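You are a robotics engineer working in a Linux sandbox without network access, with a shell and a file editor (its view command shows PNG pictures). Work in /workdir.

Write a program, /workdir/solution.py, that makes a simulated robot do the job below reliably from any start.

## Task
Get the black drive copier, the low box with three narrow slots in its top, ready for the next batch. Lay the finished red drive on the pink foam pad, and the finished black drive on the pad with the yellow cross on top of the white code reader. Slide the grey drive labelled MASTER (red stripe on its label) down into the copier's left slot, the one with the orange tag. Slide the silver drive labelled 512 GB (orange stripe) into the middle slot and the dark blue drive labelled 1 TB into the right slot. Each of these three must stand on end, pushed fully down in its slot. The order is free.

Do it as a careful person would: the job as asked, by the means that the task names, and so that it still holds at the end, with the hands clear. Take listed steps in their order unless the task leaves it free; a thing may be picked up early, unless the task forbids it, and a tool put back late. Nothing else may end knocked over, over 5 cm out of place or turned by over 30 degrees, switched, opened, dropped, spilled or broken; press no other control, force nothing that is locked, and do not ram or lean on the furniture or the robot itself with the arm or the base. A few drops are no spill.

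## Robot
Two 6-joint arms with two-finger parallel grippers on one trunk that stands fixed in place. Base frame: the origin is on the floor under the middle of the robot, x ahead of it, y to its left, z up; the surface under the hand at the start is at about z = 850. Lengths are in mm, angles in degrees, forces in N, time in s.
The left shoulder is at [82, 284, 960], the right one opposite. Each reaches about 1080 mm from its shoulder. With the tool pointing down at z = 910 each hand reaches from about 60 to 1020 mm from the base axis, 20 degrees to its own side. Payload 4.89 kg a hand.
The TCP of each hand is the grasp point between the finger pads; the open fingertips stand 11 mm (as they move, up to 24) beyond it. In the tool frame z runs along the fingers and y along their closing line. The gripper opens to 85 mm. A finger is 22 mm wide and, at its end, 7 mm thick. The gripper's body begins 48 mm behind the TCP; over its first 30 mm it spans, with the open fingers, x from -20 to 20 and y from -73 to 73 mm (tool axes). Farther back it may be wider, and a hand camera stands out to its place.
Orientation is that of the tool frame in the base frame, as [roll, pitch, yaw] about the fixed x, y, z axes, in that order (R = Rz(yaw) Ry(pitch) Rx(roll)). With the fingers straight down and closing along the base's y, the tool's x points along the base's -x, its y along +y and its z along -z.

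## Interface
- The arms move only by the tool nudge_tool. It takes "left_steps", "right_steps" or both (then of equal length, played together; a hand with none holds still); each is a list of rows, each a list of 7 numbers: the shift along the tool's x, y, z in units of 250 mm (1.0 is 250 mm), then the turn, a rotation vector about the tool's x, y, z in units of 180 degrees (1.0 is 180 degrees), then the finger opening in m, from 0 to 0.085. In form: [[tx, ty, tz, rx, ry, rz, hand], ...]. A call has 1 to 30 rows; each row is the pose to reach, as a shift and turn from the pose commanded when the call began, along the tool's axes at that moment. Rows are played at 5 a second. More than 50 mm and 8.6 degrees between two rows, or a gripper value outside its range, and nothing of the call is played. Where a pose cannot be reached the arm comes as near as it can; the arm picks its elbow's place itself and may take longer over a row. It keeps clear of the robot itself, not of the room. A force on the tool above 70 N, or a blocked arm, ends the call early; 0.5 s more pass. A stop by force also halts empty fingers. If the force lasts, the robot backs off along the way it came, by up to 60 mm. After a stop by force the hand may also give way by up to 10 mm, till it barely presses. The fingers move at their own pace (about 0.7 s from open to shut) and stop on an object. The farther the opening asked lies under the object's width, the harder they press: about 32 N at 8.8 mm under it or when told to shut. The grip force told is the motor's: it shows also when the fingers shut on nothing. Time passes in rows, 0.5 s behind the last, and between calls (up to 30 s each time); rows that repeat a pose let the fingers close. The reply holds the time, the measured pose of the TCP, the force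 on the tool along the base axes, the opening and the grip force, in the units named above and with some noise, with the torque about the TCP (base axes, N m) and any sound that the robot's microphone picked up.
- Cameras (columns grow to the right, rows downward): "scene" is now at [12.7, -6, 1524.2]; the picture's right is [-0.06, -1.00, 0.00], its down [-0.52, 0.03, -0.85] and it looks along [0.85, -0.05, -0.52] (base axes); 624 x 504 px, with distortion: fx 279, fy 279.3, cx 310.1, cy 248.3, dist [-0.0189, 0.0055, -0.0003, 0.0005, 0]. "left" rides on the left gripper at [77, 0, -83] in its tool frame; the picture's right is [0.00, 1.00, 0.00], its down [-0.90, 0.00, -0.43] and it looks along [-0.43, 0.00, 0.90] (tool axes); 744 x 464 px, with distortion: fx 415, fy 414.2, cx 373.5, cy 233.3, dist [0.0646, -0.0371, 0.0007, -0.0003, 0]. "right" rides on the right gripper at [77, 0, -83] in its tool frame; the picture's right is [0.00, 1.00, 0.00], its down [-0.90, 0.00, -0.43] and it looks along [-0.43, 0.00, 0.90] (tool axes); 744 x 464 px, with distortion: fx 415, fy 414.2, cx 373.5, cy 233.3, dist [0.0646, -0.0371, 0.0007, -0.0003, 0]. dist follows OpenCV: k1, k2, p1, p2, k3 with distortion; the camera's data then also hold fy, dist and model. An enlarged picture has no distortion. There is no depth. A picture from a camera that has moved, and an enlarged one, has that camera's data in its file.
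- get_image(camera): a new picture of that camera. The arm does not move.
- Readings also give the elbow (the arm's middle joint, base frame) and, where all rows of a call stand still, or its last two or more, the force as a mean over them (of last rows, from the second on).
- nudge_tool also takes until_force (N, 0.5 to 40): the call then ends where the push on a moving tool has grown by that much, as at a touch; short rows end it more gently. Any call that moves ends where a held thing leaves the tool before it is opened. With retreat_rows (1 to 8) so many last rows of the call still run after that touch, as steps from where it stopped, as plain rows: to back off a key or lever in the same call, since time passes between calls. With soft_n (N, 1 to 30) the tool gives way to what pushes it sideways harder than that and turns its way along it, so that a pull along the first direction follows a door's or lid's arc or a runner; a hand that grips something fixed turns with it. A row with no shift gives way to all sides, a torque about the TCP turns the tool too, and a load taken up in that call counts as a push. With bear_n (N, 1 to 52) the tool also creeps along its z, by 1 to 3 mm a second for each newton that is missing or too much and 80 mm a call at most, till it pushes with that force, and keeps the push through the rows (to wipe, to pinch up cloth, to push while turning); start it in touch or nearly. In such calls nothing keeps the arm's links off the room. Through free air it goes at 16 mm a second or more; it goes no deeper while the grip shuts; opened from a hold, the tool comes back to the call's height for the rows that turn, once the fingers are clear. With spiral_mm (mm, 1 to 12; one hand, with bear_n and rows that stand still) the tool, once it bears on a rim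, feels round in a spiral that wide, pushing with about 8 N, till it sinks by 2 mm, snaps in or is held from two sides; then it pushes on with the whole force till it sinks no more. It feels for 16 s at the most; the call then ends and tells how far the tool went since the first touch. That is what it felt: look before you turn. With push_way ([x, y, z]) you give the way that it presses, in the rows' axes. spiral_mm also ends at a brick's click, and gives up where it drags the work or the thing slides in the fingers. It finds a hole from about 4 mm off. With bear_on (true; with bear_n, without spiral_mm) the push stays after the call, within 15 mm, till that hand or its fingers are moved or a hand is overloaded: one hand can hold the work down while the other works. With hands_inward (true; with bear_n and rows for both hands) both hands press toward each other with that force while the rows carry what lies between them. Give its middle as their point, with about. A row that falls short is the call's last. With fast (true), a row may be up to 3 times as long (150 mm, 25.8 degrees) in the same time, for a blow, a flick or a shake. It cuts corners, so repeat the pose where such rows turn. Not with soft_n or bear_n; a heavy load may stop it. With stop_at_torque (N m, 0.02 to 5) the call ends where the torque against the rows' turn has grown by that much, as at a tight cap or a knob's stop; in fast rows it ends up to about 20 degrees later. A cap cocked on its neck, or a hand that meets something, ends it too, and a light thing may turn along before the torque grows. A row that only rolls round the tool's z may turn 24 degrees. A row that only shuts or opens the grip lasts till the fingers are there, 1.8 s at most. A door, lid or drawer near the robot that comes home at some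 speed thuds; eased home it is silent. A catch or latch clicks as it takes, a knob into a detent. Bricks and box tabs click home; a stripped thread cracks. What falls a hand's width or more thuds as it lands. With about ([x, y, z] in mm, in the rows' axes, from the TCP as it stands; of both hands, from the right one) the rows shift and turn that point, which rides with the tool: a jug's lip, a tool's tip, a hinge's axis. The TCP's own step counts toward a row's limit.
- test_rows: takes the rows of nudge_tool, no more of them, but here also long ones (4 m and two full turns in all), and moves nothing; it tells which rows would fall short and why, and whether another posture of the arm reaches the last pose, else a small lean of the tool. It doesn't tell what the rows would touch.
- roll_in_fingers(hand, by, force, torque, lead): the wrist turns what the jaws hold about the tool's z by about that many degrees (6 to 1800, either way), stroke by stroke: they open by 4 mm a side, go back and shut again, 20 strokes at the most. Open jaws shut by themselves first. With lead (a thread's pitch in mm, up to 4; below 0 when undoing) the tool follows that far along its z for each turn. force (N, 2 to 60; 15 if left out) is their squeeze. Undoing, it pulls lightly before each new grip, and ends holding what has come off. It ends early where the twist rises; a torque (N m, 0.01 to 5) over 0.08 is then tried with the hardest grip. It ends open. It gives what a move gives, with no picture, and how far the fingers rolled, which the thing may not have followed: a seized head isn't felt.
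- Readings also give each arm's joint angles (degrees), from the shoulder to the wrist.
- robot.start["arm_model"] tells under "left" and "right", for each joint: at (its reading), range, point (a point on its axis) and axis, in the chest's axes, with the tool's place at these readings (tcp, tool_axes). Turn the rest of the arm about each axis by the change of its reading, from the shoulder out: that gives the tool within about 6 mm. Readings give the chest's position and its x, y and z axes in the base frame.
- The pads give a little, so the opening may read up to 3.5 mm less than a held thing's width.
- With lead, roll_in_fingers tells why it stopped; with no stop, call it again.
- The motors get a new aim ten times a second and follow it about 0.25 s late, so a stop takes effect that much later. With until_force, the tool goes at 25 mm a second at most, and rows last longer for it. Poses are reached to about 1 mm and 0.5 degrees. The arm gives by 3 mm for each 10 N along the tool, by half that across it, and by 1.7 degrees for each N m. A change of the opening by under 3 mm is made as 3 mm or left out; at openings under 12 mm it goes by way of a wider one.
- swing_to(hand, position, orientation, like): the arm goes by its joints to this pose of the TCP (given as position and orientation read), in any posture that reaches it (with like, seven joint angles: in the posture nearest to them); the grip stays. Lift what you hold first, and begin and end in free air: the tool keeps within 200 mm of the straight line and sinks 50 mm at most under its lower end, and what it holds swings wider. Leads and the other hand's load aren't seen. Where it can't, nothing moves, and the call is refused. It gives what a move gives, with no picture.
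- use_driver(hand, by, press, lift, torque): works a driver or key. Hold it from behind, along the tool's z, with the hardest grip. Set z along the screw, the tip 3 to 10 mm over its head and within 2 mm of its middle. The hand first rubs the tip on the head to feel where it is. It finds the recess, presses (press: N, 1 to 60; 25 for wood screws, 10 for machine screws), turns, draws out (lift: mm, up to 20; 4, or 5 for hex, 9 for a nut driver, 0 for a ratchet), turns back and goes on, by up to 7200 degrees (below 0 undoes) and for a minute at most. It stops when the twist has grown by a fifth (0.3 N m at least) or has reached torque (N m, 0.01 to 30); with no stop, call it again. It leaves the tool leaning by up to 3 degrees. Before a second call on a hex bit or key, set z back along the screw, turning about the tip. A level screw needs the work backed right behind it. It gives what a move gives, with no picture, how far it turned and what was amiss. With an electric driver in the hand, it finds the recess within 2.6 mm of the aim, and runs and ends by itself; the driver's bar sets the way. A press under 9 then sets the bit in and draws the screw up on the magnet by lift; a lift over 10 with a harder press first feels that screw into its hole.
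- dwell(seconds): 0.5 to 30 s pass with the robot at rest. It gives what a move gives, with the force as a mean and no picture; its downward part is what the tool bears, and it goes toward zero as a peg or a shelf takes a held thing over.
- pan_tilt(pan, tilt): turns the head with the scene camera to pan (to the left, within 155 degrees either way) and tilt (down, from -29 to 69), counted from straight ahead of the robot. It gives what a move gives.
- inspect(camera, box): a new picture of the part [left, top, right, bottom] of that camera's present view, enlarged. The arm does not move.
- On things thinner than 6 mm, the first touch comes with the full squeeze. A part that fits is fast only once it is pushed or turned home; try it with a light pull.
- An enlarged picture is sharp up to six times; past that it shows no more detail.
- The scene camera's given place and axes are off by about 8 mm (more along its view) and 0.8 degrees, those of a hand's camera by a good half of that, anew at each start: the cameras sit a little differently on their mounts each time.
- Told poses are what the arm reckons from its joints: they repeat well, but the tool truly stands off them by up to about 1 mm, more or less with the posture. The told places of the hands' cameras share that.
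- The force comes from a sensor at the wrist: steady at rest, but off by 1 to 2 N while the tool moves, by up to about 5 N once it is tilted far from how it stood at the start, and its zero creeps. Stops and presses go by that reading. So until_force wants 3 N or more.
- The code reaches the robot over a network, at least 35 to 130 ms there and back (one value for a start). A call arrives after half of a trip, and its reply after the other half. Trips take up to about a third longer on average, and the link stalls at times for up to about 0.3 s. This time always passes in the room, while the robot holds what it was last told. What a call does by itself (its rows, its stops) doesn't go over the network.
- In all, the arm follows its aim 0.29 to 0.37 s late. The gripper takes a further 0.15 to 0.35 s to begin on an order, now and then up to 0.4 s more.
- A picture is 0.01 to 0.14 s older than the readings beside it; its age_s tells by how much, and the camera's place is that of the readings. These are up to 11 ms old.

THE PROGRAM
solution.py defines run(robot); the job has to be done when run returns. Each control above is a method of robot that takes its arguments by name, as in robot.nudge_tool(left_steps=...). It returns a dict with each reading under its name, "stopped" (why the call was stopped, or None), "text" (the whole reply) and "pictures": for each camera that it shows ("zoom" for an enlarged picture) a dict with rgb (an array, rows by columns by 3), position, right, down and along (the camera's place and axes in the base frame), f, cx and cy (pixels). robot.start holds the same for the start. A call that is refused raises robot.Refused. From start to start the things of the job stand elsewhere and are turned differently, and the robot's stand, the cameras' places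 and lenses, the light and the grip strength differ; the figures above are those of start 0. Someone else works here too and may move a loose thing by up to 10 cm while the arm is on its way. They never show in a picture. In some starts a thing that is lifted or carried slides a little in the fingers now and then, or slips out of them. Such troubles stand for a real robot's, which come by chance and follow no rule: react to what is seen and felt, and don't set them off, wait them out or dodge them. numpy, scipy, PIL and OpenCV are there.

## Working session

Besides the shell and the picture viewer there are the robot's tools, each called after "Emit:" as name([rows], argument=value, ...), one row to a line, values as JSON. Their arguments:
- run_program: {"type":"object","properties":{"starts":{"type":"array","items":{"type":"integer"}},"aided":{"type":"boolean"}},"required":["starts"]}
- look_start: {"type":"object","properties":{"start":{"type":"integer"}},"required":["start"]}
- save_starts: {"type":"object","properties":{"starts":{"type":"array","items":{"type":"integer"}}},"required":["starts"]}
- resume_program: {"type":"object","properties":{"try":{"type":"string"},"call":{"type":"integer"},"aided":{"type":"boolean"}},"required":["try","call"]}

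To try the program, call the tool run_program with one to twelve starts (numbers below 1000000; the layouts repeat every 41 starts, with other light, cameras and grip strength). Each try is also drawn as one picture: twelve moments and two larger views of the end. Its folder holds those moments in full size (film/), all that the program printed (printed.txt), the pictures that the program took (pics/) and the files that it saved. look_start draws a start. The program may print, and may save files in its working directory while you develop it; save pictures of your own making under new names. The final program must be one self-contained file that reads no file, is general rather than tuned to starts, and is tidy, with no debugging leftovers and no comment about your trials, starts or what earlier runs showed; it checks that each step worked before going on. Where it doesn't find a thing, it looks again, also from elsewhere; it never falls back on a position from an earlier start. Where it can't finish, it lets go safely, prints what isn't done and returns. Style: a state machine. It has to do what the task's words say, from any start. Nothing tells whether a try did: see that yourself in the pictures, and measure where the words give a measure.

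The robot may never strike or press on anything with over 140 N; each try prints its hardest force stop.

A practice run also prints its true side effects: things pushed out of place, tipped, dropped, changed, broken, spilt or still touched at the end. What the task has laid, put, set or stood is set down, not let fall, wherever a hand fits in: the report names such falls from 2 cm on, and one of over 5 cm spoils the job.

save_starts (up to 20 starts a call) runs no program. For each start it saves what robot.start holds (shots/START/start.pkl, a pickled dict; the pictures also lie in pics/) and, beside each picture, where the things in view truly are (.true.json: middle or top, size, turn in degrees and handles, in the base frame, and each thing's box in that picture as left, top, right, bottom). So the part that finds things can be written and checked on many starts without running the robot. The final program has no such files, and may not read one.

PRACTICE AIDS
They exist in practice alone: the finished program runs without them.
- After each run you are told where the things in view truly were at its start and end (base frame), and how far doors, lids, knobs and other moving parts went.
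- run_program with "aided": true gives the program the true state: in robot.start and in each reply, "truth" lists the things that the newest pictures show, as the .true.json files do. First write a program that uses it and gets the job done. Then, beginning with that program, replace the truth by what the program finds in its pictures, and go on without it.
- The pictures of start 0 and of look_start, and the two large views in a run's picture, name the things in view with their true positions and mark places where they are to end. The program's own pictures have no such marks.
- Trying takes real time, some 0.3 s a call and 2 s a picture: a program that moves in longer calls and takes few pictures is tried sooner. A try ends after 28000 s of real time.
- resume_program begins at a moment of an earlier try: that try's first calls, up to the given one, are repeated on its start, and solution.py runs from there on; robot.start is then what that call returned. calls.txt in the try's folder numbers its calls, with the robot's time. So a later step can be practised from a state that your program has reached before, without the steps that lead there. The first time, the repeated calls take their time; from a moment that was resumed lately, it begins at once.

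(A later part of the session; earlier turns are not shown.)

Emit:
run_program(starts=[31,9,26,29,28])

```text
start 31: the program ran to its end; ended at 315 s after 194 calls; force stops 0; side effects: none; picture: runs/027_start31/film.png
truly, at the start (base frame, mm): solid-state drive middle [785.0, 36.0, 935.0], turned -97.0 degrees; antistatic foam pad middle [579.0, -45.0, 863.0]; solid-state drive middle [772.0, -73.0, 935.0], turned -97.0 degrees; code reader pad top [563.0, -355.0, 912.0], turned -97.0 degrees; solid-state drive middle [627.0, 299.0, 855.0], turned -157.0 degrees; solid-state drive middle [620.0, 142.0, 855.0], turned -5.0 degrees; solid-state drive middle [579.0, 37.0, 855.0], turned -8.0 degrees; solvent dispenser middle [729.0, 285.0, 894.0], turned -97.0 degrees; pen middle [592.0, -152.0, 855.0], turned -11.0 degrees; drive copier power switch middle [671.0, -97.0, 885.0], turned to 7.0 degrees (shut -7.0, open 7.0); cleanroom wiper middle [642.0, 440.0, 853.0], its own corners [[592.0, 497.0, 851.0], [589.0, 492.0, 851.0], [594.0, 490.0, 852.0], [601.0, 493.0, 854.0]], 30% lying open; drive copier mode dial middle [686.0, 81.0, 891.0], turned to -60.0 degrees (shut -60.0, open 60.0); drive copier stop button middle [681.0, -25.0, 896.0], slid to -0.0 (shut 0.0, open 2.0); code reader scan button middle [484.0, -378.0, 886.0], slid to -0.0 (shut 0.0, open 2.0); desiccator door middle [847.0, 455.0, 1114.0], turned to 0.0 degrees (shut 0.0, open 105.0); drive copier start button middle [686.0, 17.0, 896.0], slid to -0.0 (shut 0.0, open 2.0)
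truly, at the end (base frame, mm): solid-state drive middle [580.0, -44.0, 880.0], turned -5.0 degrees; antistatic foam pad middle [579.0, -46.0, 863.0]; solid-state drive middle [563.0, -356.0, 917.0], turned -7.0 degrees; code reader pad top [563.0, -355.0, 912.0], turned -97.0 degrees; solid-state drive middle [798.0, 145.0, 940.0], turned 2.0 degrees; drive copier source slot top [798.0, 146.0, 890.0], turned -97.0 degrees; solid-state drive middle [783.0, 37.0, 940.0], turned -7.0 degrees; drive copier middle slot top [785.0, 36.0, 890.0], turned -97.0 degrees; solid-state drive middle [773.0, -73.0, 940.0], turned -97.0 degrees; code reader scan button middle [484.0, -378.0, 886.0], slid to -0.0 (shut 0.0, open 2.0); memory card middle [620.0, 559.0, 852.0], turned -87.0 degrees; cleanroom wiper middle [642.0, 440.0, 853.0], its own corners [[592.0, 497.0, 851.0], [589.0, 492.0, 851.0], [594.0, 490.0, 852.0], [601.0, 493.0, 854.0]], 30% lying open
truly, parts that move: drive copier power switch turns from -7 (shut) to 7 (open) degrees: 7 at the start, 7 to 7 on the way, 7 at the end; drive copier mode dial turns from -60 (shut) to 60 (open) degrees: -60 at the start, -60 to -60 on the way, -60 at the end; drive copier stop button slides from 0 (shut) to 2 (open) mm: -0 at the start, -0 to -0 on the way, -0 at the end; code reader scan button slides from 0 (shut) to 2 (open) mm: -0 at the start, -0 to -0 on the way, -0 at the end; desiccator door turns from 0 (shut) to 105 (open) degrees: 0 at the start, 0 to 0 on the way, 0 at the end; drive copier start button slides from 0 (shut) to 2 (open) mm: -0 at the start, -0 to -0 on the way, -0 at the end; desiccator nitrogen valve turns from 0 (shut) to 90 (open) degrees: -0 at the start, -0 to -0 on the way, -0 at the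 end; test bench cards drawer slides from 0 (shut) to 380 (open) mm: 0 at the start, 0 to 0 on the way, 0 at the end
All five drives are in place.

start 9: the program ran to its end; ended at 295 s after 181 calls; force stops 0; side effects: none; picture: runs/027_start9/film.png
truly, at the start (base frame, mm): solid-state drive middle [809.0, 132.0, 935.0], turned -85.0 degrees; antistatic foam pad middle [625.0, 10.0, 863.0]; solid-state drive middle [819.0, 23.0, 935.0], turned -85.0 degrees; code reader pad top [673.0, -297.0, 912.0], turned -85.0 degrees; solid-state drive middle [542.0, 361.0, 855.0], turned 153.0 degrees; drive copier source slot top [800.0, 242.0, 890.0], turned -85.0 degrees; solid-state drive middle [549.0, 240.0, 855.0], turned -167.0 degrees; solid-state drive middle [618.0, 97.0, 855.0], turned 6.0 degrees; desiccator door middle [784.0, 555.0, 1114.0], turned to 0.0 degrees (shut 0.0, open 105.0); solvent dispenser middle [703.0, 364.0, 894.0], turned -85.0 degrees; desiccator nitrogen valve middle [765.0, 421.0, 900.0], turned to -0.0 degrees (shut 0.0, open 90.0); desiccator power switch middle [791.0, 526.0, 896.0], turned to 7.0 degrees (shut -7.0, open 7.0); antistatic brush middle [709.0, 521.0, 857.0], turned -82.0 degrees; cleanroom wiper middle [587.0, 498.0, 853.0], its own corners [[525.0, 544.0, 851.0], [524.0, 538.0, 851.0], [529.0, 537.0, 852.0], [535.0, 541.0, 854.0]], 30% lying open; memory module middle [954.0, 477.0, 1122.0], turned 3.0 degrees; flash drive middle [596.0, 605.0, 855.0], turned -93.0 degrees
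truly, at the end (base frame, mm): solid-state drive middle [624.0, 10.0, 880.0], turned -172.0 degrees; antistatic foam pad middle [625.0, 10.0, 863.0]; solid-state drive middle [671.0, -295.0, 917.0], turned -86.0 degrees; code reader pad top [673.0, -297.0, 912.0], turned -85.0 degrees; solid-state drive middle [800.0, 242.0, 940.0], turned -176.0 degrees; drive copier source slot top [800.0, 242.0, 890.0], turned -85.0 degrees; solid-state drive middle [809.0, 132.0, 940.0], turned -175.0 degrees; drive copier middle slot top [809.0, 132.0, 890.0], turned -85.0 degrees; solid-state drive middle [820.0, 22.0, 940.0], turned 5.0 degrees; code reader scan button middle [600.0, -336.0, 886.0], slid to -0.0 (shut 0.0, open 2.0); cleanroom wiper middle [587.0, 498.0, 853.0], its own corners [[525.0, 544.0, 851.0], [524.0, 538.0, 851.0], [529.0, 537.0, 852.0], [535.0, 541.0, 854.0]], 30% lying open; memory card middle [540.0, 610.0, 852.0], turned -75.0 degrees; desiccator door middle [784.0, 555.0, 1114.0], turned to 0.0 degrees (shut 0.0, open 105.0); flash drive middle [596.0, 605.0, 855.0], turned -93.0 degrees
truly, parts that move: desiccator door turns from 0 (shut) to 105 (open) degrees: 0 at the start, 0 to 0 on the way, 0 at the end; desiccator nitrogen valve turns from 0 (shut) to 90 (open) degrees: -0 at the start, -0 to -0 on the way, -0 at the end; desiccator power switch turns from -7 (shut) to 7 (open) degrees: 7 at the start, 7 to 7 on the way, 7 at the end; drive copier power switch turns from -7 (shut) to 7 (open) degrees: 7 at the start, 7 to 7 on the way, 7 at the end; drive copier stop button slides from 0 (shut) to 2 (open) mm: -0 at the start, -0 to -0 on the way, -0 at the end; drive copier start button slides from 0 (shut) to 2 (open) mm: -0 at the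 start, -0 to -0 on the way, -0 at the end; code reader scan button slides from 0 (shut) to 2 (open) mm: -0 at the start, -0 to -0 on the way, -0 at the end; drive copier mode dial turns from -60 (shut) to 60 (open) degrees: -60 at the start, -60 to -60 on the way, -60 at the end
All five drives are in place.

start 26: the program ran to its end; ended at 356 s after 201 calls; force stops 0; side effects: none; picture: runs/027_start26/film.png
truly, at the start (base frame, mm): solid-state drive middle [780.0, -26.0, 935.0], turned -97.0 degrees; antistatic foam pad middle [574.0, -106.0, 863.0]; solid-state drive middle [766.0, -135.0, 935.0], turned -97.0 degrees; code reader pad top [556.0, -417.0, 912.0], turned -97.0 degrees; solid-state drive middle [617.0, 247.0, 855.0], turned -80.0 degrees; solid-state drive middle [601.0, 117.0, 855.0], turned -8.0 degrees; solid-state drive middle [537.0, 19.0, 855.0], turned 94.0 degrees; pen middle [586.0, -214.0, 855.0], turned -11.0 degrees; drive copier power switch middle [665.0, -158.0, 885.0], turned to 7.0 degrees (shut -7.0, open 7.0); code reader scan button middle [477.0, -439.0, 886.0], slid to -0.0 (shut 0.0, open 2.0); drive copier stop button middle [676.0, -86.0, 896.0], slid to -0.0 (shut 0.0, open 2.0); solvent dispenser middle [725.0, 223.0, 894.0], turned -97.0 degrees; drive copier start button middle [681.0, -45.0, 896.0], slid to -0.0 (shut 0.0, open 2.0); drive copier mode dial middle [681.0, 20.0, 891.0], turned to -60.0 degrees (shut -60.0, open 60.0); desiccator door middle [844.0, 393.0, 1114.0], turned to 0.0 degrees (shut 0.0, open 105.0); cleanroom wiper middle [639.0, 379.0, 853.0], its own corners [[589.0, 436.0, 851.0], [586.0, 431.0, 851.0], [591.0, 428.0, 852.0], [598.0, 432.0, 854.0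]], 30% lying open
truly, at the end (base frame, mm): solid-state drive middle [573.0, -106.0, 880.0], turned -5.0 degrees; antistatic foam pad middle [574.0, -107.0, 863.0]; solid-state drive middle [559.0, -418.0, 917.0], turned -97.0 degrees; code reader pad top [556.0, -417.0, 912.0], turned -97.0 degrees; solid-state drive middle [792.0, 84.0, 940.0], turned 177.0 degrees; drive copier source slot top [793.0, 83.0, 890.0], turned -97.0 degrees; solid-state drive middle [778.0, -26.0, 940.0], turned -28.0 degrees; drive copier middle slot top [780.0, -26.0, 890.0], turned -97.0 degrees; solid-state drive middle [767.0, -135.0, 940.0], turned -6.0 degrees; code reader scan button middle [477.0, -439.0, 886.0], slid to -0.0 (shut 0.0, open 2.0); memory card middle [617.0, 498.0, 852.0], turned -87.0 degrees; cleanroom wiper middle [639.0, 379.0, 853.0], its own corners [[589.0, 436.0, 851.0], [586.0, 431.0, 851.0], [591.0, 428.0, 852.0], [598.0, 432.0, 854.0]], 30% lying open; flash module middle [624.0, 598.0, 851.0], turned -92.0 degrees
truly, parts that move: drive copier power switch turns from -7 (shut) to 7 (open) degrees: 7 at the start, 7 to 7 on the way, 7 at the end; code reader scan button slides from 0 (shut) to 2 (open) mm: -0 at the start, -0 to -0 on the way, -0 at the end; drive copier stop button slides from 0 (shut) to 2 (open) mm: -0 at the start, -0 to -0 on the way, -0 at the end; drive copier start button slides from 0 (shut) to 2 (open) mm: -0 at the start, -0 to -0 on the way, -0 at the end; drive copier mode dial turns from -60 (shut) to 60 (open) degrees: -60 at the start, -60 to -60 on the way, -60 at the end; desiccator door turns from 0 (shut) to 105 (open) degrees: 0 at the start, 0 to 0 on the way, 0 at the end; desiccator nitrogen valve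 turns from 0 (shut) to 90 (open) degrees: -0 at the start, -0 to -0 on the way, -0 at the end; desiccator power switch turns from -7 (shut) to 7 (open) degrees: 7 at the start, 7 to 7 on the way, 7 at the end
LAY (silver): the drive left the fingers
LAY (master): the drive left the fingers
All five drives are in place.

start 29: the program ran to its end; ended at 286 s after 188 calls; force stops 0; side effects: none; picture: runs/027_start29/film.png
truly, at the start (base frame, mm): solid-state drive middle [808.0, 142.0, 935.0], turned -85.0 degrees; antistatic foam pad middle [624.0, 20.0, 863.0]; solid-state drive middle [818.0, 32.0, 935.0], turned -85.0 degrees; code reader pad top [672.0, -287.0, 912.0], turned -85.0 degrees; solid-state drive middle [581.0, 383.0, 855.0], turned -89.0 degrees; solid-state drive middle [606.0, 229.0, 855.0], turned 91.0 degrees; solid-state drive middle [552.0, 109.0, 855.0], turned 167.0 degrees; desiccator door middle [783.0, 565.0, 1114.0], turned to 0.0 degrees (shut 0.0, open 105.0); solvent dispenser middle [702.0, 373.0, 894.0], turned -85.0 degrees; desiccator nitrogen valve middle [764.0, 431.0, 900.0], turned to -0.0 degrees (shut 0.0, open 90.0); cleanroom wiper middle [586.0, 508.0, 853.0], its own corners [[524.0, 553.0, 851.0], [523.0, 548.0, 851.0], [528.0, 546.0, 852.0], [534.0, 551.0, 854.0]], 30% lying open; pen middle [658.0, -83.0, 855.0], turned 1.0 degrees; antistatic brush middle [708.0, 530.0, 857.0], turned -82.0 degrees; drive copier power switch middle [724.0, -12.0, 885.0], turned to 7.0 degrees (shut -7.0, open 7.0); desiccator power switch middle [790.0, 536.0, 896.0], turned to 7.0 degrees (shut -7.0, open 7.0); code reader scan button middle [599.0, -326.0, 886.0], slid to -0.0 (shut 0.0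, open 2.0)
truly, at the end (base frame, mm): solid-state drive middle [623.0, 20.0, 880.0], turned 7.0 degrees; antistatic foam pad middle [624.0, 20.0, 863.0]; solid-state drive middle [671.0, -286.0, 917.0], turned -85.0 degrees; code reader pad top [672.0, -287.0, 912.0], turned -85.0 degrees; solid-state drive middle [798.0, 251.0, 940.0], turned -48.0 degrees; drive copier source slot top [798.0, 252.0, 890.0], turned -85.0 degrees; solid-state drive middle [809.0, 142.0, 940.0], turned -175.0 degrees; drive copier middle slot top [808.0, 142.0, 890.0], turned -85.0 degrees; solid-state drive middle [818.0, 32.0, 940.0], turned -63.0 degrees; code reader scan button middle [599.0, -326.0, 886.0], slid to -0.0 (shut 0.0, open 2.0); cleanroom wiper middle [586.0, 508.0, 853.0], its own corners [[524.0, 553.0, 851.0], [523.0, 548.0, 851.0], [528.0, 546.0, 852.0], [534.0, 551.0, 854.0]], 30% lying open; memory card middle [539.0, 620.0, 852.0], turned -75.0 degrees; desiccator door middle [783.0, 565.0, 1114.0], turned to 0.0 degrees (shut 0.0, open 105.0); flash drive middle [595.0, 615.0, 855.0], turned -93.0 degrees
truly, parts that move: desiccator door turns from 0 (shut) to 105 (open) degrees: 0 at the start, 0 to 0 on the way, 0 at the end; desiccator nitrogen valve turns from 0 (shut) to 90 (open) degrees: -0 at the start, -0 to -0 on the way, -0 at the end; drive copier power switch turns from -7 (shut) to 7 (open) degrees: 7 at the start, 7 to 7 on the way, 7 at the end; desiccator power switch turns from -7 (shut) to 7 (open) degrees: 7 at the start, 7 to 7 on the way, 7 at the end; code reader scan button slides from 0 (shut) to 2 (open) mm: -0 at the start, -0 to -0 on the way, -0 at the end; drive copier stop button slides from 0 (shut) to 2 (open) mm: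 -0 at the start, -0 to -0 on the way, -0 at the end; drive copier start button slides from 0 (shut) to 2 (open) mm: -0 at the start, -0 to -0 on the way, -0 at the end; drive copier mode dial turns from -60 (shut) to 60 (open) degrees: -60 at the start, -60 to -60 on the way, -60 at the end
All five drives are in place.

start 28: the program ran to its end; ended at 354 s after 201 calls; force stops 0; side effects: none; picture: runs/027_start28/film.png
truly, at the start (base frame, mm): solid-state drive middle [782.0, 130.0, 935.0], turned -85.0 degrees; antistatic foam pad middle [598.0, 7.0, 863.0]; solid-state drive middle [792.0, 21.0, 935.0], turned -85.0 degrees; code reader pad top [647.0, -299.0, 912.0], turned -85.0 degrees; solid-state drive middle [514.0, 376.0, 855.0], turned 5.0 degrees; solid-state drive middle [545.0, 274.0, 855.0], turned -168.0 degrees; solid-state drive middle [555.0, 141.0, 855.0], turned 112.0 degrees; solvent dispenser middle [675.0, 361.0, 894.0], turned -85.0 degrees; drive copier mode dial middle [675.0, 153.0, 891.0], turned to -60.0 degrees (shut -60.0, open 60.0); desiccator door middle [755.0, 553.0, 1114.0], turned to 0.0 degrees (shut 0.0, open 105.0); desiccator nitrogen valve middle [736.0, 419.0, 900.0], turned to -0.0 degrees (shut 0.0, open 90.0); cleanroom wiper middle [558.0, 495.0, 853.0], its own corners [[496.0, 540.0, 851.0], [495.0, 535.0, 851.0], [500.0, 533.0, 852.0], [506.0, 538.0, 854.0]], 30% lying open; drive copier start button middle [690.0, 90.0, 896.0], slid to -0.0 (shut 0.0, open 2.0); pen middle [633.0, -95.0, 855.0], turned 1.0 degrees; drive copier power switch middle [698.0, -24.0, 885.0], turned to 7.0 degrees (shut -7.0, open 7.0); code reader scan button middle [575.0, -338.0, 886.0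], slid to -0.0 (shut 0.0, open 2.0)
truly, at the end (base frame, mm): solid-state drive middle [597.0, 7.0, 880.0], turned 7.0 degrees; antistatic foam pad middle [598.0, 7.0, 863.0]; solid-state drive middle [648.0, -299.0, 917.0], turned -86.0 degrees; code reader pad top [647.0, -299.0, 912.0], turned -85.0 degrees; solid-state drive middle [772.0, 239.0, 940.0], turned 5.0 degrees; drive copier source slot top [772.0, 240.0, 890.0], turned -85.0 degrees; solid-state drive middle [783.0, 130.0, 940.0], turned -174.0 degrees; drive copier middle slot top [782.0, 130.0, 890.0], turned -85.0 degrees; solid-state drive middle [792.0, 21.0, 940.0], turned -174.0 degrees; code reader scan button middle [575.0, -338.0, 886.0], slid to -0.0 (shut 0.0, open 2.0); cleanroom wiper middle [558.0, 495.0, 853.0], its own corners [[496.0, 540.0, 851.0], [495.0, 535.0, 851.0], [500.0, 533.0, 852.0], [506.0, 538.0, 854.0]], 30% lying open; desiccator door middle [755.0, 553.0, 1114.0], turned to 0.0 degrees (shut 0.0, open 105.0); memory card middle [511.0, 607.0, 852.0], turned -75.0 degrees; flash drive middle [566.0, 602.0, 855.0], turned -93.0 degrees; solvent dispenser middle [675.0, 361.0, 894.0], turned -85.0 degrees; flash module middle [496.0, 706.0, 851.0], turned -80.0 degrees
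truly, parts that move: drive copier mode dial turns from -60 (shut) to 60 (open) degrees: -60 at the start, -60 to -60 on the way, -60 at the end; desiccator door turns from 0 (shut) to 105 (open) degrees: 0 at the start, 0 to 0 on the way, 0 at the end; desiccator nitrogen valve turns from 0 (shut) to 90 (open) degrees: -0 at the start, -0 to -0 on the way, -0 at the end; drive copier start button slides from 0 (shut) to 2 (open) mm: -0 at the start, -0 to -0 on the way, -0 at the end; drive copier power switch turns from -7 (shut) to 7 (open) degrees: 7 at the start, 7 to 7 on the way, 7 at the end; code reader scan button slides from 0 (shut) to 2 (open) mm: -0 at the start, -0 to -0 on the way, -0 at the end; drive copier stop button slides from 0 (shut) to 2 (open) mm: -0 at the start, -0 to -0 on the way, -0 at the end; desiccator power switch turns from -7 (shut) to 7 (open) degrees: 7 at the start, 7 to 7 on the way, 7 at the end
LAY (silver): the drive left the fingers
LAY (blue): the drive left the fingers
INSERT (blue): the drive left the fingers
All five drives are in place.
```

View /workdir/runs/027_start31/film.png

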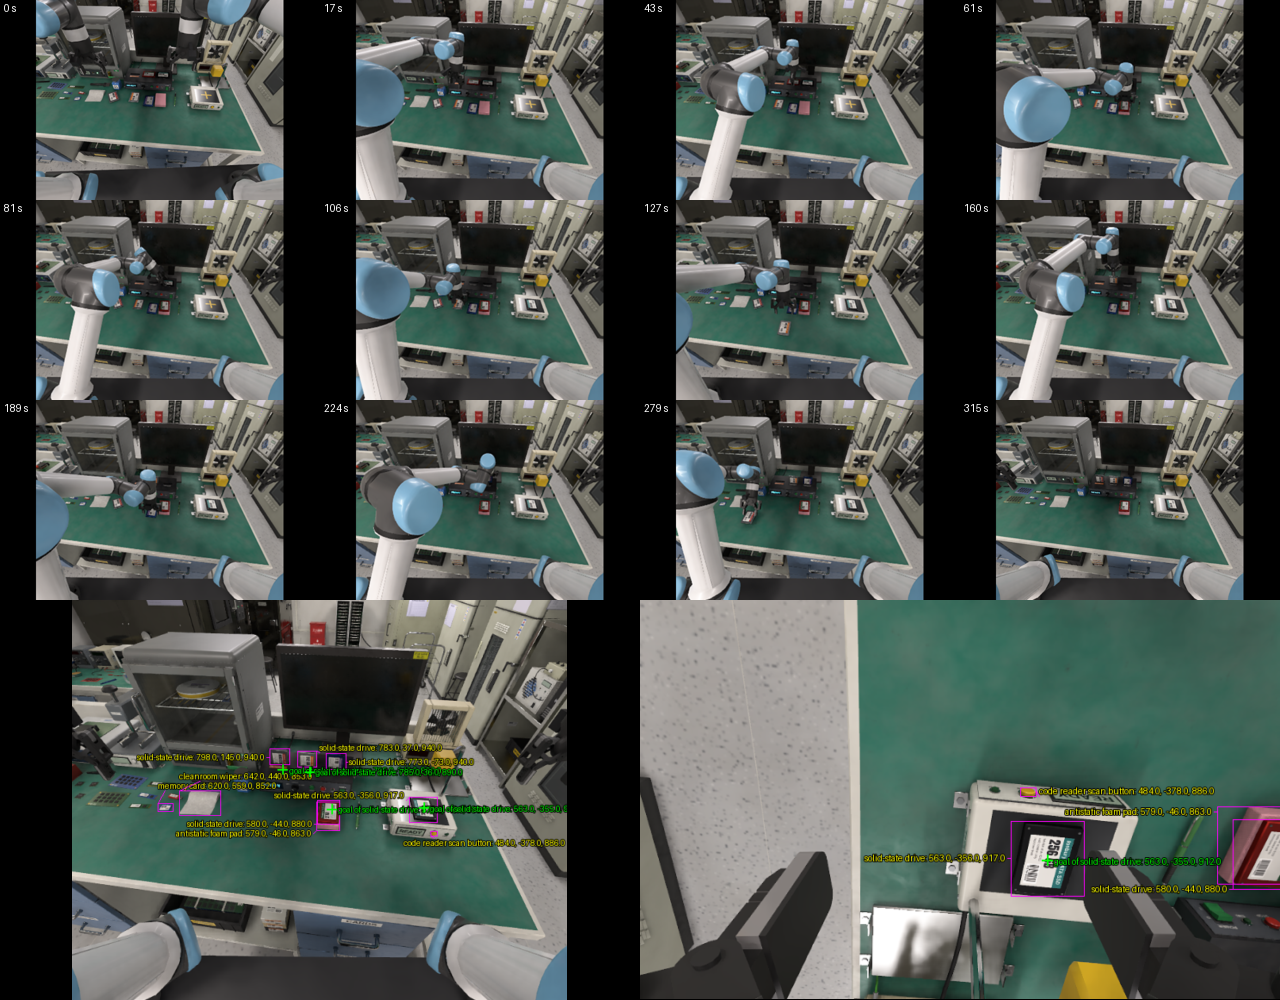

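```bash
cd /workdir && ls runs | sed 's/.*_start//' | sort -n | uniq | tr '\n' ' '; echo; ls shots | sort -n | tr '\n' ' '
```

```text
0 1 2 3 4 5 6 7 8 9 10 11 12 13 14 15 16 17 20 21 26 28 29 30 31 32 33 34 35 36 37 59 101 143 186 228 270 312 354 396 412 454 501 1025 1029 1033 1036 1038 1039 1046 1051 1067 1072 1075 1081 1086 1090 2054 2055 2056 2057 2058 2059 2060 2061 2062 2063 2064 2065 2066 2067 2068 2069 2070 2071 2072 2073 2074 2075 2076 2077 3075 3077 3079 3081 3083 3086 3088 3091 3096 3101 
0 1 2 3 4 5 6 7 8 9 10 11 12 13 14 15 16 17 18 19 20 21 22 23 24 25 26 27 
```

Emit:
run_program(starts=[4118,4122,4131,4109,4124,4133,4135,4127,4103,38,39,40])

```text
start 4118: the program ran to its end; ended at 327 s after 190 calls; force stops 0; side effects: none; picture: runs/028_start4118/film.png
truly, at the start (base frame, mm): solid-state drive middle [828.0, 61.0, 935.0], turned -95.0 degrees; antistatic foam pad middle [625.0, -27.0, 863.0]; solid-state drive middle [818.0, -49.0, 935.0], turned -95.0 degrees; code reader pad top [617.0, -337.0, 912.0], turned -95.0 degrees; solid-state drive middle [591.0, 332.0, 855.0], turned -25.0 degrees; solid-state drive middle [615.0, 206.0, 855.0], turned 174.0 degrees; solid-state drive middle [654.0, 76.0, 855.0], turned -5.0 degrees; pen middle [640.0, -134.0, 855.0], turned -9.0 degrees; drive copier power switch middle [718.0, -76.0, 885.0], turned to 7.0 degrees (shut -7.0, open 7.0); code reader scan button middle [539.0, -363.0, 886.0], slid to -0.0 (shut 0.0, open 2.0); cleanroom wiper middle [673.0, 460.0, 853.0], its own corners [[621.0, 516.0, 851.0], [619.0, 510.0, 851.0], [624.0, 508.0, 852.0], [631.0, 512.0, 854.0]], 30% lying open; solvent dispenser middle [764.0, 307.0, 894.0], turned -95.0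 degrees; drive copier stop button middle [726.0, -3.0, 896.0], slid to -0.0 (shut 0.0, open 2.0); drive copier start button middle [730.0, 38.0, 896.0], slid to -0.0 (shut 0.0, open 2.0); desiccator door middle [878.0, 481.0, 1114.0], turned to 0.0 degrees (shut 0.0, open 105.0); desiccator nitrogen valve middle [835.0, 353.0, 900.0], turned to -0.0 degrees (shut 0.0, open 90.0)
truly, at the end (base frame, mm): solid-state drive middle [626.0, -27.0, 880.0], turned -3.0 degrees; antistatic foam pad middle [625.0, -30.0, 863.0]; solid-state drive middle [617.0, -337.0, 917.0], turned -4.0 degrees; code reader pad top [617.0, -337.0, 912.0], turned -95.0 degrees; solid-state drive middle [838.0, 170.0, 940.0], turned 58.0 degrees; drive copier source slot top [838.0, 170.0, 890.0], turned -95.0 degrees; solid-state drive middle [828.0, 61.0, 940.0], turned -129.0 degrees; drive copier middle slot top [828.0, 61.0, 890.0], turned -95.0 degrees; solid-state drive middle [818.0, -48.0, 940.0], turned -4.0 degrees; code reader scan button middle [539.0, -363.0, 886.0], slid to -0.0 (shut 0.0, open 2.0)
truly, parts that move: drive copier power switch turns from -7 (shut) to 7 (open) degrees: 7 at the start, 7 to 7 on the way, 7 at the end; code reader scan button slides from 0 (shut) to 2 (open) mm: -0 at the start, -0 to -0 on the way, -0 at the end; drive copier stop button slides from 0 (shut) to 2 (open) mm: -0 at the start, -0 to -0 on the way, -0 at the end; drive copier start button slides from 0 (shut) to 2 (open) mm: -0 at the start, -0 to -0 on the way, -0 at the end; desiccator door turns from 0 (shut) to 105 (open) degrees: 0 at the start, 0 to 0 on the way, 0 at the end; desiccator nitrogen valve turns from 0 (shut) to 90 (open) degrees: -0 at the start, -0 to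 -0 on the way, -0 at the end; drive copier mode dial turns from -60 (shut) to 60 (open) degrees: -60 at the start, -60 to -60 on the way, -60 at the end; desiccator power switch turns from -7 (shut) to 7 (open) degrees: 7 at the start, 7 to 7 on the way, 7 at the end
LAY (blue): the drive left the fingers
All five drives are in place.

start 4122: the program ran to its end; ended at 329 s after 203 calls; force stops 0; side effects: none; picture: runs/028_start4122/film.png
truly, at the start (base frame, mm): solid-state drive middle [802.0, 166.0, 935.0], turned -85.0 degrees; antistatic foam pad middle [618.0, 43.0, 863.0]; solid-state drive middle [812.0, 56.0, 935.0], turned -85.0 degrees; code reader pad top [666.0, -264.0, 912.0], turned -85.0 degrees; solid-state drive middle [582.0, 391.0, 855.0], turned 69.0 degrees; solid-state drive middle [529.0, 257.0, 855.0], turned -8.0 degrees; solid-state drive middle [562.0, 145.0, 855.0], turned -94.0 degrees; desiccator door middle [776.0, 588.0, 1114.0], turned to 0.0 degrees (shut 0.0, open 105.0); solvent dispenser middle [695.0, 397.0, 894.0], turned -85.0 degrees; desiccator nitrogen valve middle [757.0, 454.0, 900.0], turned to -0.0 degrees (shut 0.0, open 90.0); cleanroom wiper middle [579.0, 531.0, 853.0], its own corners [[518.0, 577.0, 851.0], [516.0, 571.0, 851.0], [521.0, 570.0, 852.0], [528.0, 574.0, 854.0]], 30% lying open; code reader scan button middle [594.0, -302.0, 886.0], slid to -0.0 (shut 0.0, open 2.0); pen middle [652.0, -59.0, 855.0], turned 1.0 degrees; antistatic brush middle [701.0, 554.0, 857.0], turned -82.0 degrees; desiccator power switch middle [783.0, 560.0, 896.0], turned to 7.0 degrees (shut -7.0, open 7.0); memory module middle [946.0, 510.0, 1122.0], turned 3.0 degrees
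truly, at the end (base frame, mm): solid-state drive middle [619.0, 44.0, 880.0], turned 7.0 degrees; antistatic foam pad middle [618.0, 43.0, 863.0]; solid-state drive middle [667.0, -263.0, 917.0], turned 5.0 degrees; code reader pad top [666.0, -264.0, 912.0], turned -85.0 degrees; solid-state drive middle [793.0, 274.0, 940.0], turned -36.0 degrees; drive copier source slot top [792.0, 275.0, 890.0], turned -85.0 degrees; solid-state drive middle [801.0, 165.0, 940.0], turned -175.0 degrees; drive copier middle slot top [802.0, 166.0, 890.0], turned -85.0 degrees; solid-state drive middle [813.0, 57.0, 940.0], turned 6.0 degrees; cleanroom wiper middle [579.0, 531.0, 853.0], its own corners [[518.0, 577.0, 851.0], [516.0, 571.0, 851.0], [521.0, 570.0, 852.0], [528.0, 574.0, 854.0]], 30% lying open; code reader scan button middle [594.0, -302.0, 886.0], slid to -0.0 (shut 0.0, open 2.0); memory card middle [532.0, 643.0, 852.0], turned -75.0 degrees; desiccator door middle [776.0, 588.0, 1114.0], turned to 0.0 degrees (shut 0.0, open 105.0); flash drive middle [588.0, 638.0, 855.0], turned -93.0 degrees; solvent dispenser middle [695.0, 397.0, 894.0], turned -85.0 degrees
truly, parts that move: desiccator door turns from 0 (shut) to 105 (open) degrees: 0 at the start, 0 to 0 on the way, 0 at the end; desiccator nitrogen valve turns from 0 (shut) to 90 (open) degrees: -0 at the start, -0 to -0 on the way, -0 at the end; code reader scan button slides from 0 (shut) to 2 (open) mm: -0 at the start, -0 to -0 on the way, -0 at the end; desiccator power switch turns from -7 (shut) to 7 (open) degrees: 7 at the start, 7 to 7 on the way, 7 at the end; drive copier power switch turns from -7 (shut) to 7 (open) degrees: 7 at the start, 7 to 7 on the way, 7 at the end; drive copier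 stop button slides from 0 (shut) to 2 (open) mm: -0 at the start, -0 to -0 on the way, -0 at the end; drive copier start button slides from 0 (shut) to 2 (open) mm: -0 at the start, -0 to -0 on the way, -0 at the end; drive copier mode dial turns from -60 (shut) to 60 (open) degrees: -60 at the start, -60 to -60 on the way, -60 at the end
INSERT (silver): the drive left the fingers
All five drives are in place.

start 4131: the program ran to its end; ended at 414 s after 227 calls; force stops 0; side effects: none; picture: runs/028_start4131/film.png
truly, at the start (base frame, mm): solid-state drive middle [785.0, 36.0, 935.0], turned -97.0 degrees; antistatic foam pad middle [579.0, -45.0, 863.0]; solid-state drive middle [772.0, -73.0, 935.0], turned -97.0 degrees; code reader pad top [563.0, -355.0, 912.0], turned -97.0 degrees; solid-state drive middle [627.0, 299.0, 855.0], turned -157.0 degrees; solid-state drive middle [620.0, 142.0, 855.0], turned -5.0 degrees; solid-state drive middle [579.0, 37.0, 855.0], turned -8.0 degrees; code reader scan button middle [484.0, -378.0, 886.0], slid to -0.0 (shut 0.0, open 2.0); pen middle [592.0, -152.0, 855.0], turned -11.0 degrees; drive copier mode dial middle [686.0, 81.0, 891.0], turned to -60.0 degrees (shut -60.0, open 60.0); drive copier power switch middle [671.0, -97.0, 885.0], turned to 7.0 degrees (shut -7.0, open 7.0); solvent dispenser middle [729.0, 285.0, 894.0], turned -97.0 degrees; drive copier start button middle [686.0, 17.0, 896.0], slid to -0.0 (shut 0.0, open 2.0); drive copier stop button middle [681.0, -25.0, 896.0], slid to -0.0 (shut 0.0, open 2.0); desiccator nitrogen valve middle [801.0, 328.0, 900.0], turned to -0.0 degrees (shut 0.0, open 90.0); desiccator door middle [847.0, 455.0,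 1114.0], turned to 0.0 degrees (shut 0.0, open 105.0)
truly, at the end (base frame, mm): solid-state drive middle [578.0, -45.0, 880.0], turned -5.0 degrees; antistatic foam pad middle [579.0, -45.0, 863.0]; solid-state drive middle [566.0, -357.0, 917.0], turned -97.0 degrees; code reader pad top [563.0, -355.0, 912.0], turned -97.0 degrees; solid-state drive middle [798.0, 145.0, 940.0], turned -12.0 degrees; drive copier source slot top [798.0, 146.0, 890.0], turned -97.0 degrees; solid-state drive middle [784.0, 36.0, 940.0], turned 167.0 degrees; drive copier middle slot top [785.0, 36.0, 890.0], turned -97.0 degrees; solid-state drive middle [772.0, -73.0, 940.0], turned 174.0 degrees; code reader scan button middle [484.0, -378.0, 886.0], slid to -0.0 (shut 0.0, open 2.0); memory card middle [620.0, 559.0, 852.0], turned -87.0 degrees; cleanroom wiper middle [642.0, 440.0, 853.0], its own corners [[592.0, 497.0, 851.0], [589.0, 492.0, 851.0], [594.0, 490.0, 852.0], [601.0, 493.0, 854.0]], 30% lying open
truly, parts that move: code reader scan button slides from 0 (shut) to 2 (open) mm: -0 at the start, -0 to -0 on the way, -0 at the end; drive copier mode dial turns from -60 (shut) to 60 (open) degrees: -60 at the start, -60 to -60 on the way, -60 at the end; drive copier power switch turns from -7 (shut) to 7 (open) degrees: 7 at the start, 7 to 7 on the way, 7 at the end; drive copier start button slides from 0 (shut) to 2 (open) mm: -0 at the start, -0 to -0 on the way, -0 at the end; drive copier stop button slides from 0 (shut) to 2 (open) mm: -0 at the start, -0 to -0 on the way, -0 at the end; desiccator nitrogen valve turns from 0 (shut) to 90 (open) degrees: -0 at the start, -0 to -0 on the way, -0 at the end; desiccator door turns from 0 (shut) to 105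 (open) degrees: 0 at the start, 0 to 0 on the way, 0 at the end; desiccator power switch turns from -7 (shut) to 7 (open) degrees: 7 at the start, 7 to 7 on the way, 7 at the end
LAY (red): the drive left the fingers
LAY (black): the drive left the fingers
LAY (master): the drive left the fingers
All five drives are in place.

start 4109: the program ran to its end; ended at 315 s after 182 calls; force stops 0; side effects: none; picture: runs/028_start4109/film.png
truly, at the start (base frame, mm): solid-state drive middle [809.0, 132.0, 935.0], turned -85.0 degrees; antistatic foam pad middle [625.0, 10.0, 863.0]; solid-state drive middle [819.0, 23.0, 935.0], turned -85.0 degrees; code reader pad top [673.0, -297.0, 912.0], turned -85.0 degrees; solid-state drive middle [542.0, 361.0, 855.0], turned 153.0 degrees; solid-state drive middle [549.0, 240.0, 855.0], turned -167.0 degrees; solid-state drive middle [618.0, 97.0, 855.0], turned 6.0 degrees; pen middle [659.0, -92.0, 855.0], turned 1.0 degrees; drive copier power switch middle [725.0, -22.0, 885.0], turned to 7.0 degrees (shut -7.0, open 7.0); drive copier stop button middle [721.0, 51.0, 896.0], slid to -0.0 (shut 0.0, open 2.0); code reader scan button middle [600.0, -336.0, 886.0], slid to -0.0 (shut 0.0, open 2.0); drive copier start button middle [717.0, 92.0, 896.0], slid to -0.0 (shut 0.0, open 2.0); solvent dispenser middle [703.0, 364.0, 894.0], turned -85.0 degrees; cleanroom wiper middle [587.0, 498.0, 853.0], its own corners [[525.0, 544.0, 851.0], [524.0, 538.0, 851.0], [529.0, 537.0, 852.0], [535.0, 541.0, 854.0]], 30% lying open; drive copier mode dial middle [703.0, 156.0, 891.0], turned to -60.0 degrees (shut -60.0, open 60.0); desiccator nitrogen valve middle [765.0, 421.0, 900.0], turned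 to -0.0 degrees (shut 0.0, open 90.0)
truly, at the end (base frame, mm): solid-state drive middle [623.0, 10.0, 880.0], turned 7.0 degrees; antistatic foam pad middle [625.0, 10.0, 863.0]; solid-state drive middle [672.0, -296.0, 917.0], turned -84.0 degrees; code reader pad top [673.0, -297.0, 912.0], turned -85.0 degrees; solid-state drive middle [799.0, 242.0, 940.0], turned 5.0 degrees; drive copier source slot top [800.0, 242.0, 890.0], turned -85.0 degrees; solid-state drive middle [809.0, 132.0, 940.0], turned 6.0 degrees; drive copier middle slot top [809.0, 132.0, 890.0], turned -85.0 degrees; solid-state drive middle [818.0, 21.0, 940.0], turned -172.0 degrees; code reader scan button middle [600.0, -336.0, 886.0], slid to -0.0 (shut 0.0, open 2.0); cleanroom wiper middle [587.0, 498.0, 853.0], its own corners [[525.0, 544.0, 851.0], [524.0, 538.0, 851.0], [529.0, 537.0, 852.0], [535.0, 541.0, 854.0]], 30% lying open; memory card middle [540.0, 610.0, 852.0], turned -75.0 degrees; desiccator door middle [784.0, 555.0, 1114.0], turned to 0.0 degrees (shut 0.0, open 105.0); flash drive middle [596.0, 605.0, 855.0], turned -93.0 degrees
truly, parts that move: drive copier power switch turns from -7 (shut) to 7 (open) degrees: 7 at the start, 7 to 7 on the way, 7 at the end; drive copier stop button slides from 0 (shut) to 2 (open) mm: -0 at the start, -0 to -0 on the way, -0 at the end; code reader scan button slides from 0 (shut) to 2 (open) mm: -0 at the start, -0 to -0 on the way, -0 at the end; drive copier start button slides from 0 (shut) to 2 (open) mm: -0 at the start, -0 to -0 on the way, -0 at the end; drive copier mode dial turns from -60 (shut) to 60 (open) degrees: -60 at the start, -60 to -60 on the way, -60 at the end; desiccator nitrogen valve turns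 from 0 (shut) to 90 (open) degrees: -0 at the start, -0 to -0 on the way, -0 at the end; desiccator door turns from 0 (shut) to 105 (open) degrees: 0 at the start, 0 to 0 on the way, 0 at the end; desiccator power switch turns from -7 (shut) to 7 (open) degrees: 7 at the start, 7 to 7 on the way, 7 at the end
All five drives are in place.

start 4124: the program ran to its end; ended at 333 s after 202 calls; force stops 0; side effects: none; picture: runs/028_start4124/film.png
truly, at the start (base frame, mm): solid-state drive middle [803.0, 86.0, 935.0], turned -93.0 degrees; antistatic foam pad middle [602.0, -8.0, 863.0]; solid-state drive middle [797.0, -24.0, 935.0], turned -93.0 degrees; code reader pad top [605.0, -319.0, 912.0], turned -93.0 degrees; solid-state drive middle [574.0, 348.0, 855.0], turned 125.0 degrees; solid-state drive middle [640.0, 217.0, 855.0], turned -92.0 degrees; solid-state drive middle [615.0, 84.0, 855.0], turned 15.0 degrees; pen middle [621.0, -115.0, 855.0], turned -7.0 degrees; code reader scan button middle [527.0, -347.0, 886.0], slid to -0.0 (shut 0.0, open 2.0); drive copier power switch middle [697.0, -54.0, 885.0], turned to 7.0 degrees (shut -7.0, open 7.0); drive copier stop button middle [703.0, 18.0, 896.0], slid to -0.0 (shut 0.0, open 2.0); drive copier start button middle [705.0, 60.0, 896.0], slid to -0.0 (shut 0.0, open 2.0); drive copier mode dial middle [701.0, 125.0, 891.0], turned to -60.0 degrees (shut -60.0, open 60.0); solvent dispenser middle [731.0, 330.0, 894.0], turned -93.0 degrees; monitor middle [1007.0, -56.0, 1074.0], turned -93.0 degrees; desiccator door middle [840.0, 507.0, 1114.0], turned to 0.0 degrees (shut 0.0, open 105.0)
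truly, at the end (base frame, mm): solid-state drive middle [603.0, -7.0, 880.0], turned -1.0 degrees; antistatic foam pad middle [602.0, -9.0, 863.0]; solid-state drive middle [606.0, -320.0, 917.0], turned -3.0 degrees; code reader pad top [605.0, -319.0, 912.0], turned -93.0 degrees; solid-state drive middle [809.0, 195.0, 940.0], turned 176.0 degrees; drive copier source slot top [809.0, 195.0, 890.0], turned -93.0 degrees; solid-state drive middle [803.0, 86.0, 940.0], turned -145.0 degrees; drive copier middle slot top [803.0, 86.0, 890.0], turned -93.0 degrees; solid-state drive middle [797.0, -23.0, 940.0], turned -3.0 degrees; code reader scan button middle [527.0, -347.0, 886.0], slid to -0.0 (shut 0.0, open 2.0); cleanroom wiper middle [636.0, 480.0, 853.0], its own corners [[582.0, 534.0, 851.0], [580.0, 529.0, 851.0], [585.0, 527.0, 852.0], [592.0, 530.0, 854.0]], 30% lying open; memory card middle [606.0, 597.0, 852.0], turned -83.0 degrees
truly, parts that move: code reader scan button slides from 0 (shut) to 2 (open) mm: -0 at the start, -0 to -0 on the way, -0 at the end; drive copier power switch turns from -7 (shut) to 7 (open) degrees: 7 at the start, 7 to 7 on the way, 7 at the end; drive copier stop button slides from 0 (shut) to 2 (open) mm: -0 at the start, -0 to -0 on the way, -0 at the end; drive copier start button slides from 0 (shut) to 2 (open) mm: -0 at the start, -0 to -0 on the way, -0 at the end; drive copier mode dial turns from -60 (shut) to 60 (open) degrees: -60 at the start, -60 to -60 on the way, -60 at the end; desiccator door turns from 0 (shut) to 105 (open) degrees: 0 at the start, 0 to 0 on the way, 0 at the end; desiccator nitrogen valve turns from 0 (shut) to 90 (open) degrees: -0 at the start, -0 to -0 on the way, -0 at the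 end; desiccator power switch turns from -7 (shut) to 7 (open) degrees: 7 at the start, 7 to 7 on the way, 7 at the end
LAY (red): the drive left the fingers
All five drives are in place.

start 4133: the program ran to its end; ended at 346 s after 205 calls; force stops 0; side effects: none; picture: runs/028_start4133/film.png
truly, at the start (base frame, mm): solid-state drive middle [798.0, 138.0, 935.0], turned -85.0 degrees; antistatic foam pad middle [613.0, 16.0, 863.0]; solid-state drive middle [808.0, 29.0, 935.0], turned -85.0 degrees; code reader pad top [661.0, -291.0, 912.0], turned -85.0 degrees; solid-state drive middle [583.0, 345.0, 855.0], turned 7.0 degrees; drive copier source slot top [788.0, 248.0, 890.0], turned -85.0 degrees; solid-state drive middle [549.0, 236.0, 855.0], turned 107.0 degrees; solid-state drive middle [602.0, 136.0, 855.0], turned 5.0 degrees; desiccator door middle [773.0, 561.0, 1114.0], turned to 0.0 degrees (shut 0.0, open 105.0); pen middle [647.0, -86.0, 855.0], turned 1.0 degrees; drive copier power switch middle [713.0, -16.0, 885.0], turned to 7.0 degrees (shut -7.0, open 7.0); solvent dispenser middle [692.0, 370.0, 894.0], turned -85.0 degrees; drive copier stop button middle [709.0, 57.0, 896.0], slid to -0.0 (shut 0.0, open 2.0); desiccator nitrogen valve middle [753.0, 427.0, 900.0], turned to -0.0 degrees (shut 0.0, open 90.0); drive copier start button middle [705.0, 99.0, 896.0], slid to -0.0 (shut 0.0, open 2.0); cleanroom wiper middle [575.0, 504.0, 853.0], its own corners [[514.0, 550.0, 851.0], [513.0, 544.0, 851.0], [518.0, 543.0, 852.0], [524.0, 547.0, 854.0]], 30% lying open
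truly, at the end (base frame, mm): solid-state drive middle [612.0, 17.0, 880.0], turned -172.0 degrees; antistatic foam pad middle [612.0, 15.0, 863.0]; solid-state drive middle [660.0, -290.0, 917.0], turned 4.0 degrees; code reader pad top [661.0, -291.0, 912.0], turned -85.0 degrees; solid-state drive middle [787.0, 249.0, 940.0], turned 7.0 degrees; drive copier source slot top [788.0, 248.0, 890.0], turned -85.0 degrees; solid-state drive middle [798.0, 139.0, 940.0], turned 5.0 degrees; drive copier middle slot top [798.0, 138.0, 890.0], turned -85.0 degrees; solid-state drive middle [808.0, 29.0, 940.0], turned -43.0 degrees; code reader scan button middle [588.0, -329.0, 886.0], slid to -0.0 (shut 0.0, open 2.0); cleanroom wiper middle [575.0, 504.0, 853.0], its own corners [[514.0, 550.0, 851.0], [513.0, 544.0, 851.0], [518.0, 543.0, 852.0], [524.0, 547.0, 854.0]], 30% lying open; memory card middle [529.0, 616.0, 852.0], turned -75.0 degrees; desiccator door middle [773.0, 561.0, 1114.0], turned to 0.0 degrees (shut 0.0, open 105.0); flash drive middle [585.0, 611.0, 855.0], turned -93.0 degrees; solvent dispenser middle [692.0, 370.0, 894.0], turned -85.0 degrees
truly, parts that move: desiccator door turns from 0 (shut) to 105 (open) degrees: 0 at the start, 0 to 0 on the way, 0 at the end; drive copier power switch turns from -7 (shut) to 7 (open) degrees: 7 at the start, 7 to 7 on the way, 7 at the end; drive copier stop button slides from 0 (shut) to 2 (open) mm: -0 at the start, -0 to -0 on the way, -0 at the end; desiccator nitrogen valve turns from 0 (shut) to 90 (open) degrees: -0 at the start, -0 to -0 on the way, -0 at the end; drive copier start button slides from 0 (shut) to 2 (open) mm: -0 at the start, -0 to -0 on the way, -0 at the end; code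 reader scan button slides from 0 (shut) to 2 (open) mm: -0 at the start, -0 to -0 on the way, -0 at the end; drive copier mode dial turns from -60 (shut) to 60 (open) degrees: -60 at the start, -60 to -60 on the way, -60 at the end; desiccator power switch turns from -7 (shut) to 7 (open) degrees: 7 at the start, 7 to 7 on the way, 7 at the end
GRASP (black): the drive left the fingers
All five drives are in place.

start 4135: the program ran to its end; ended at 310 s after 192 calls; force stops 0; side effects: none; picture: runs/028_start4135/film.png
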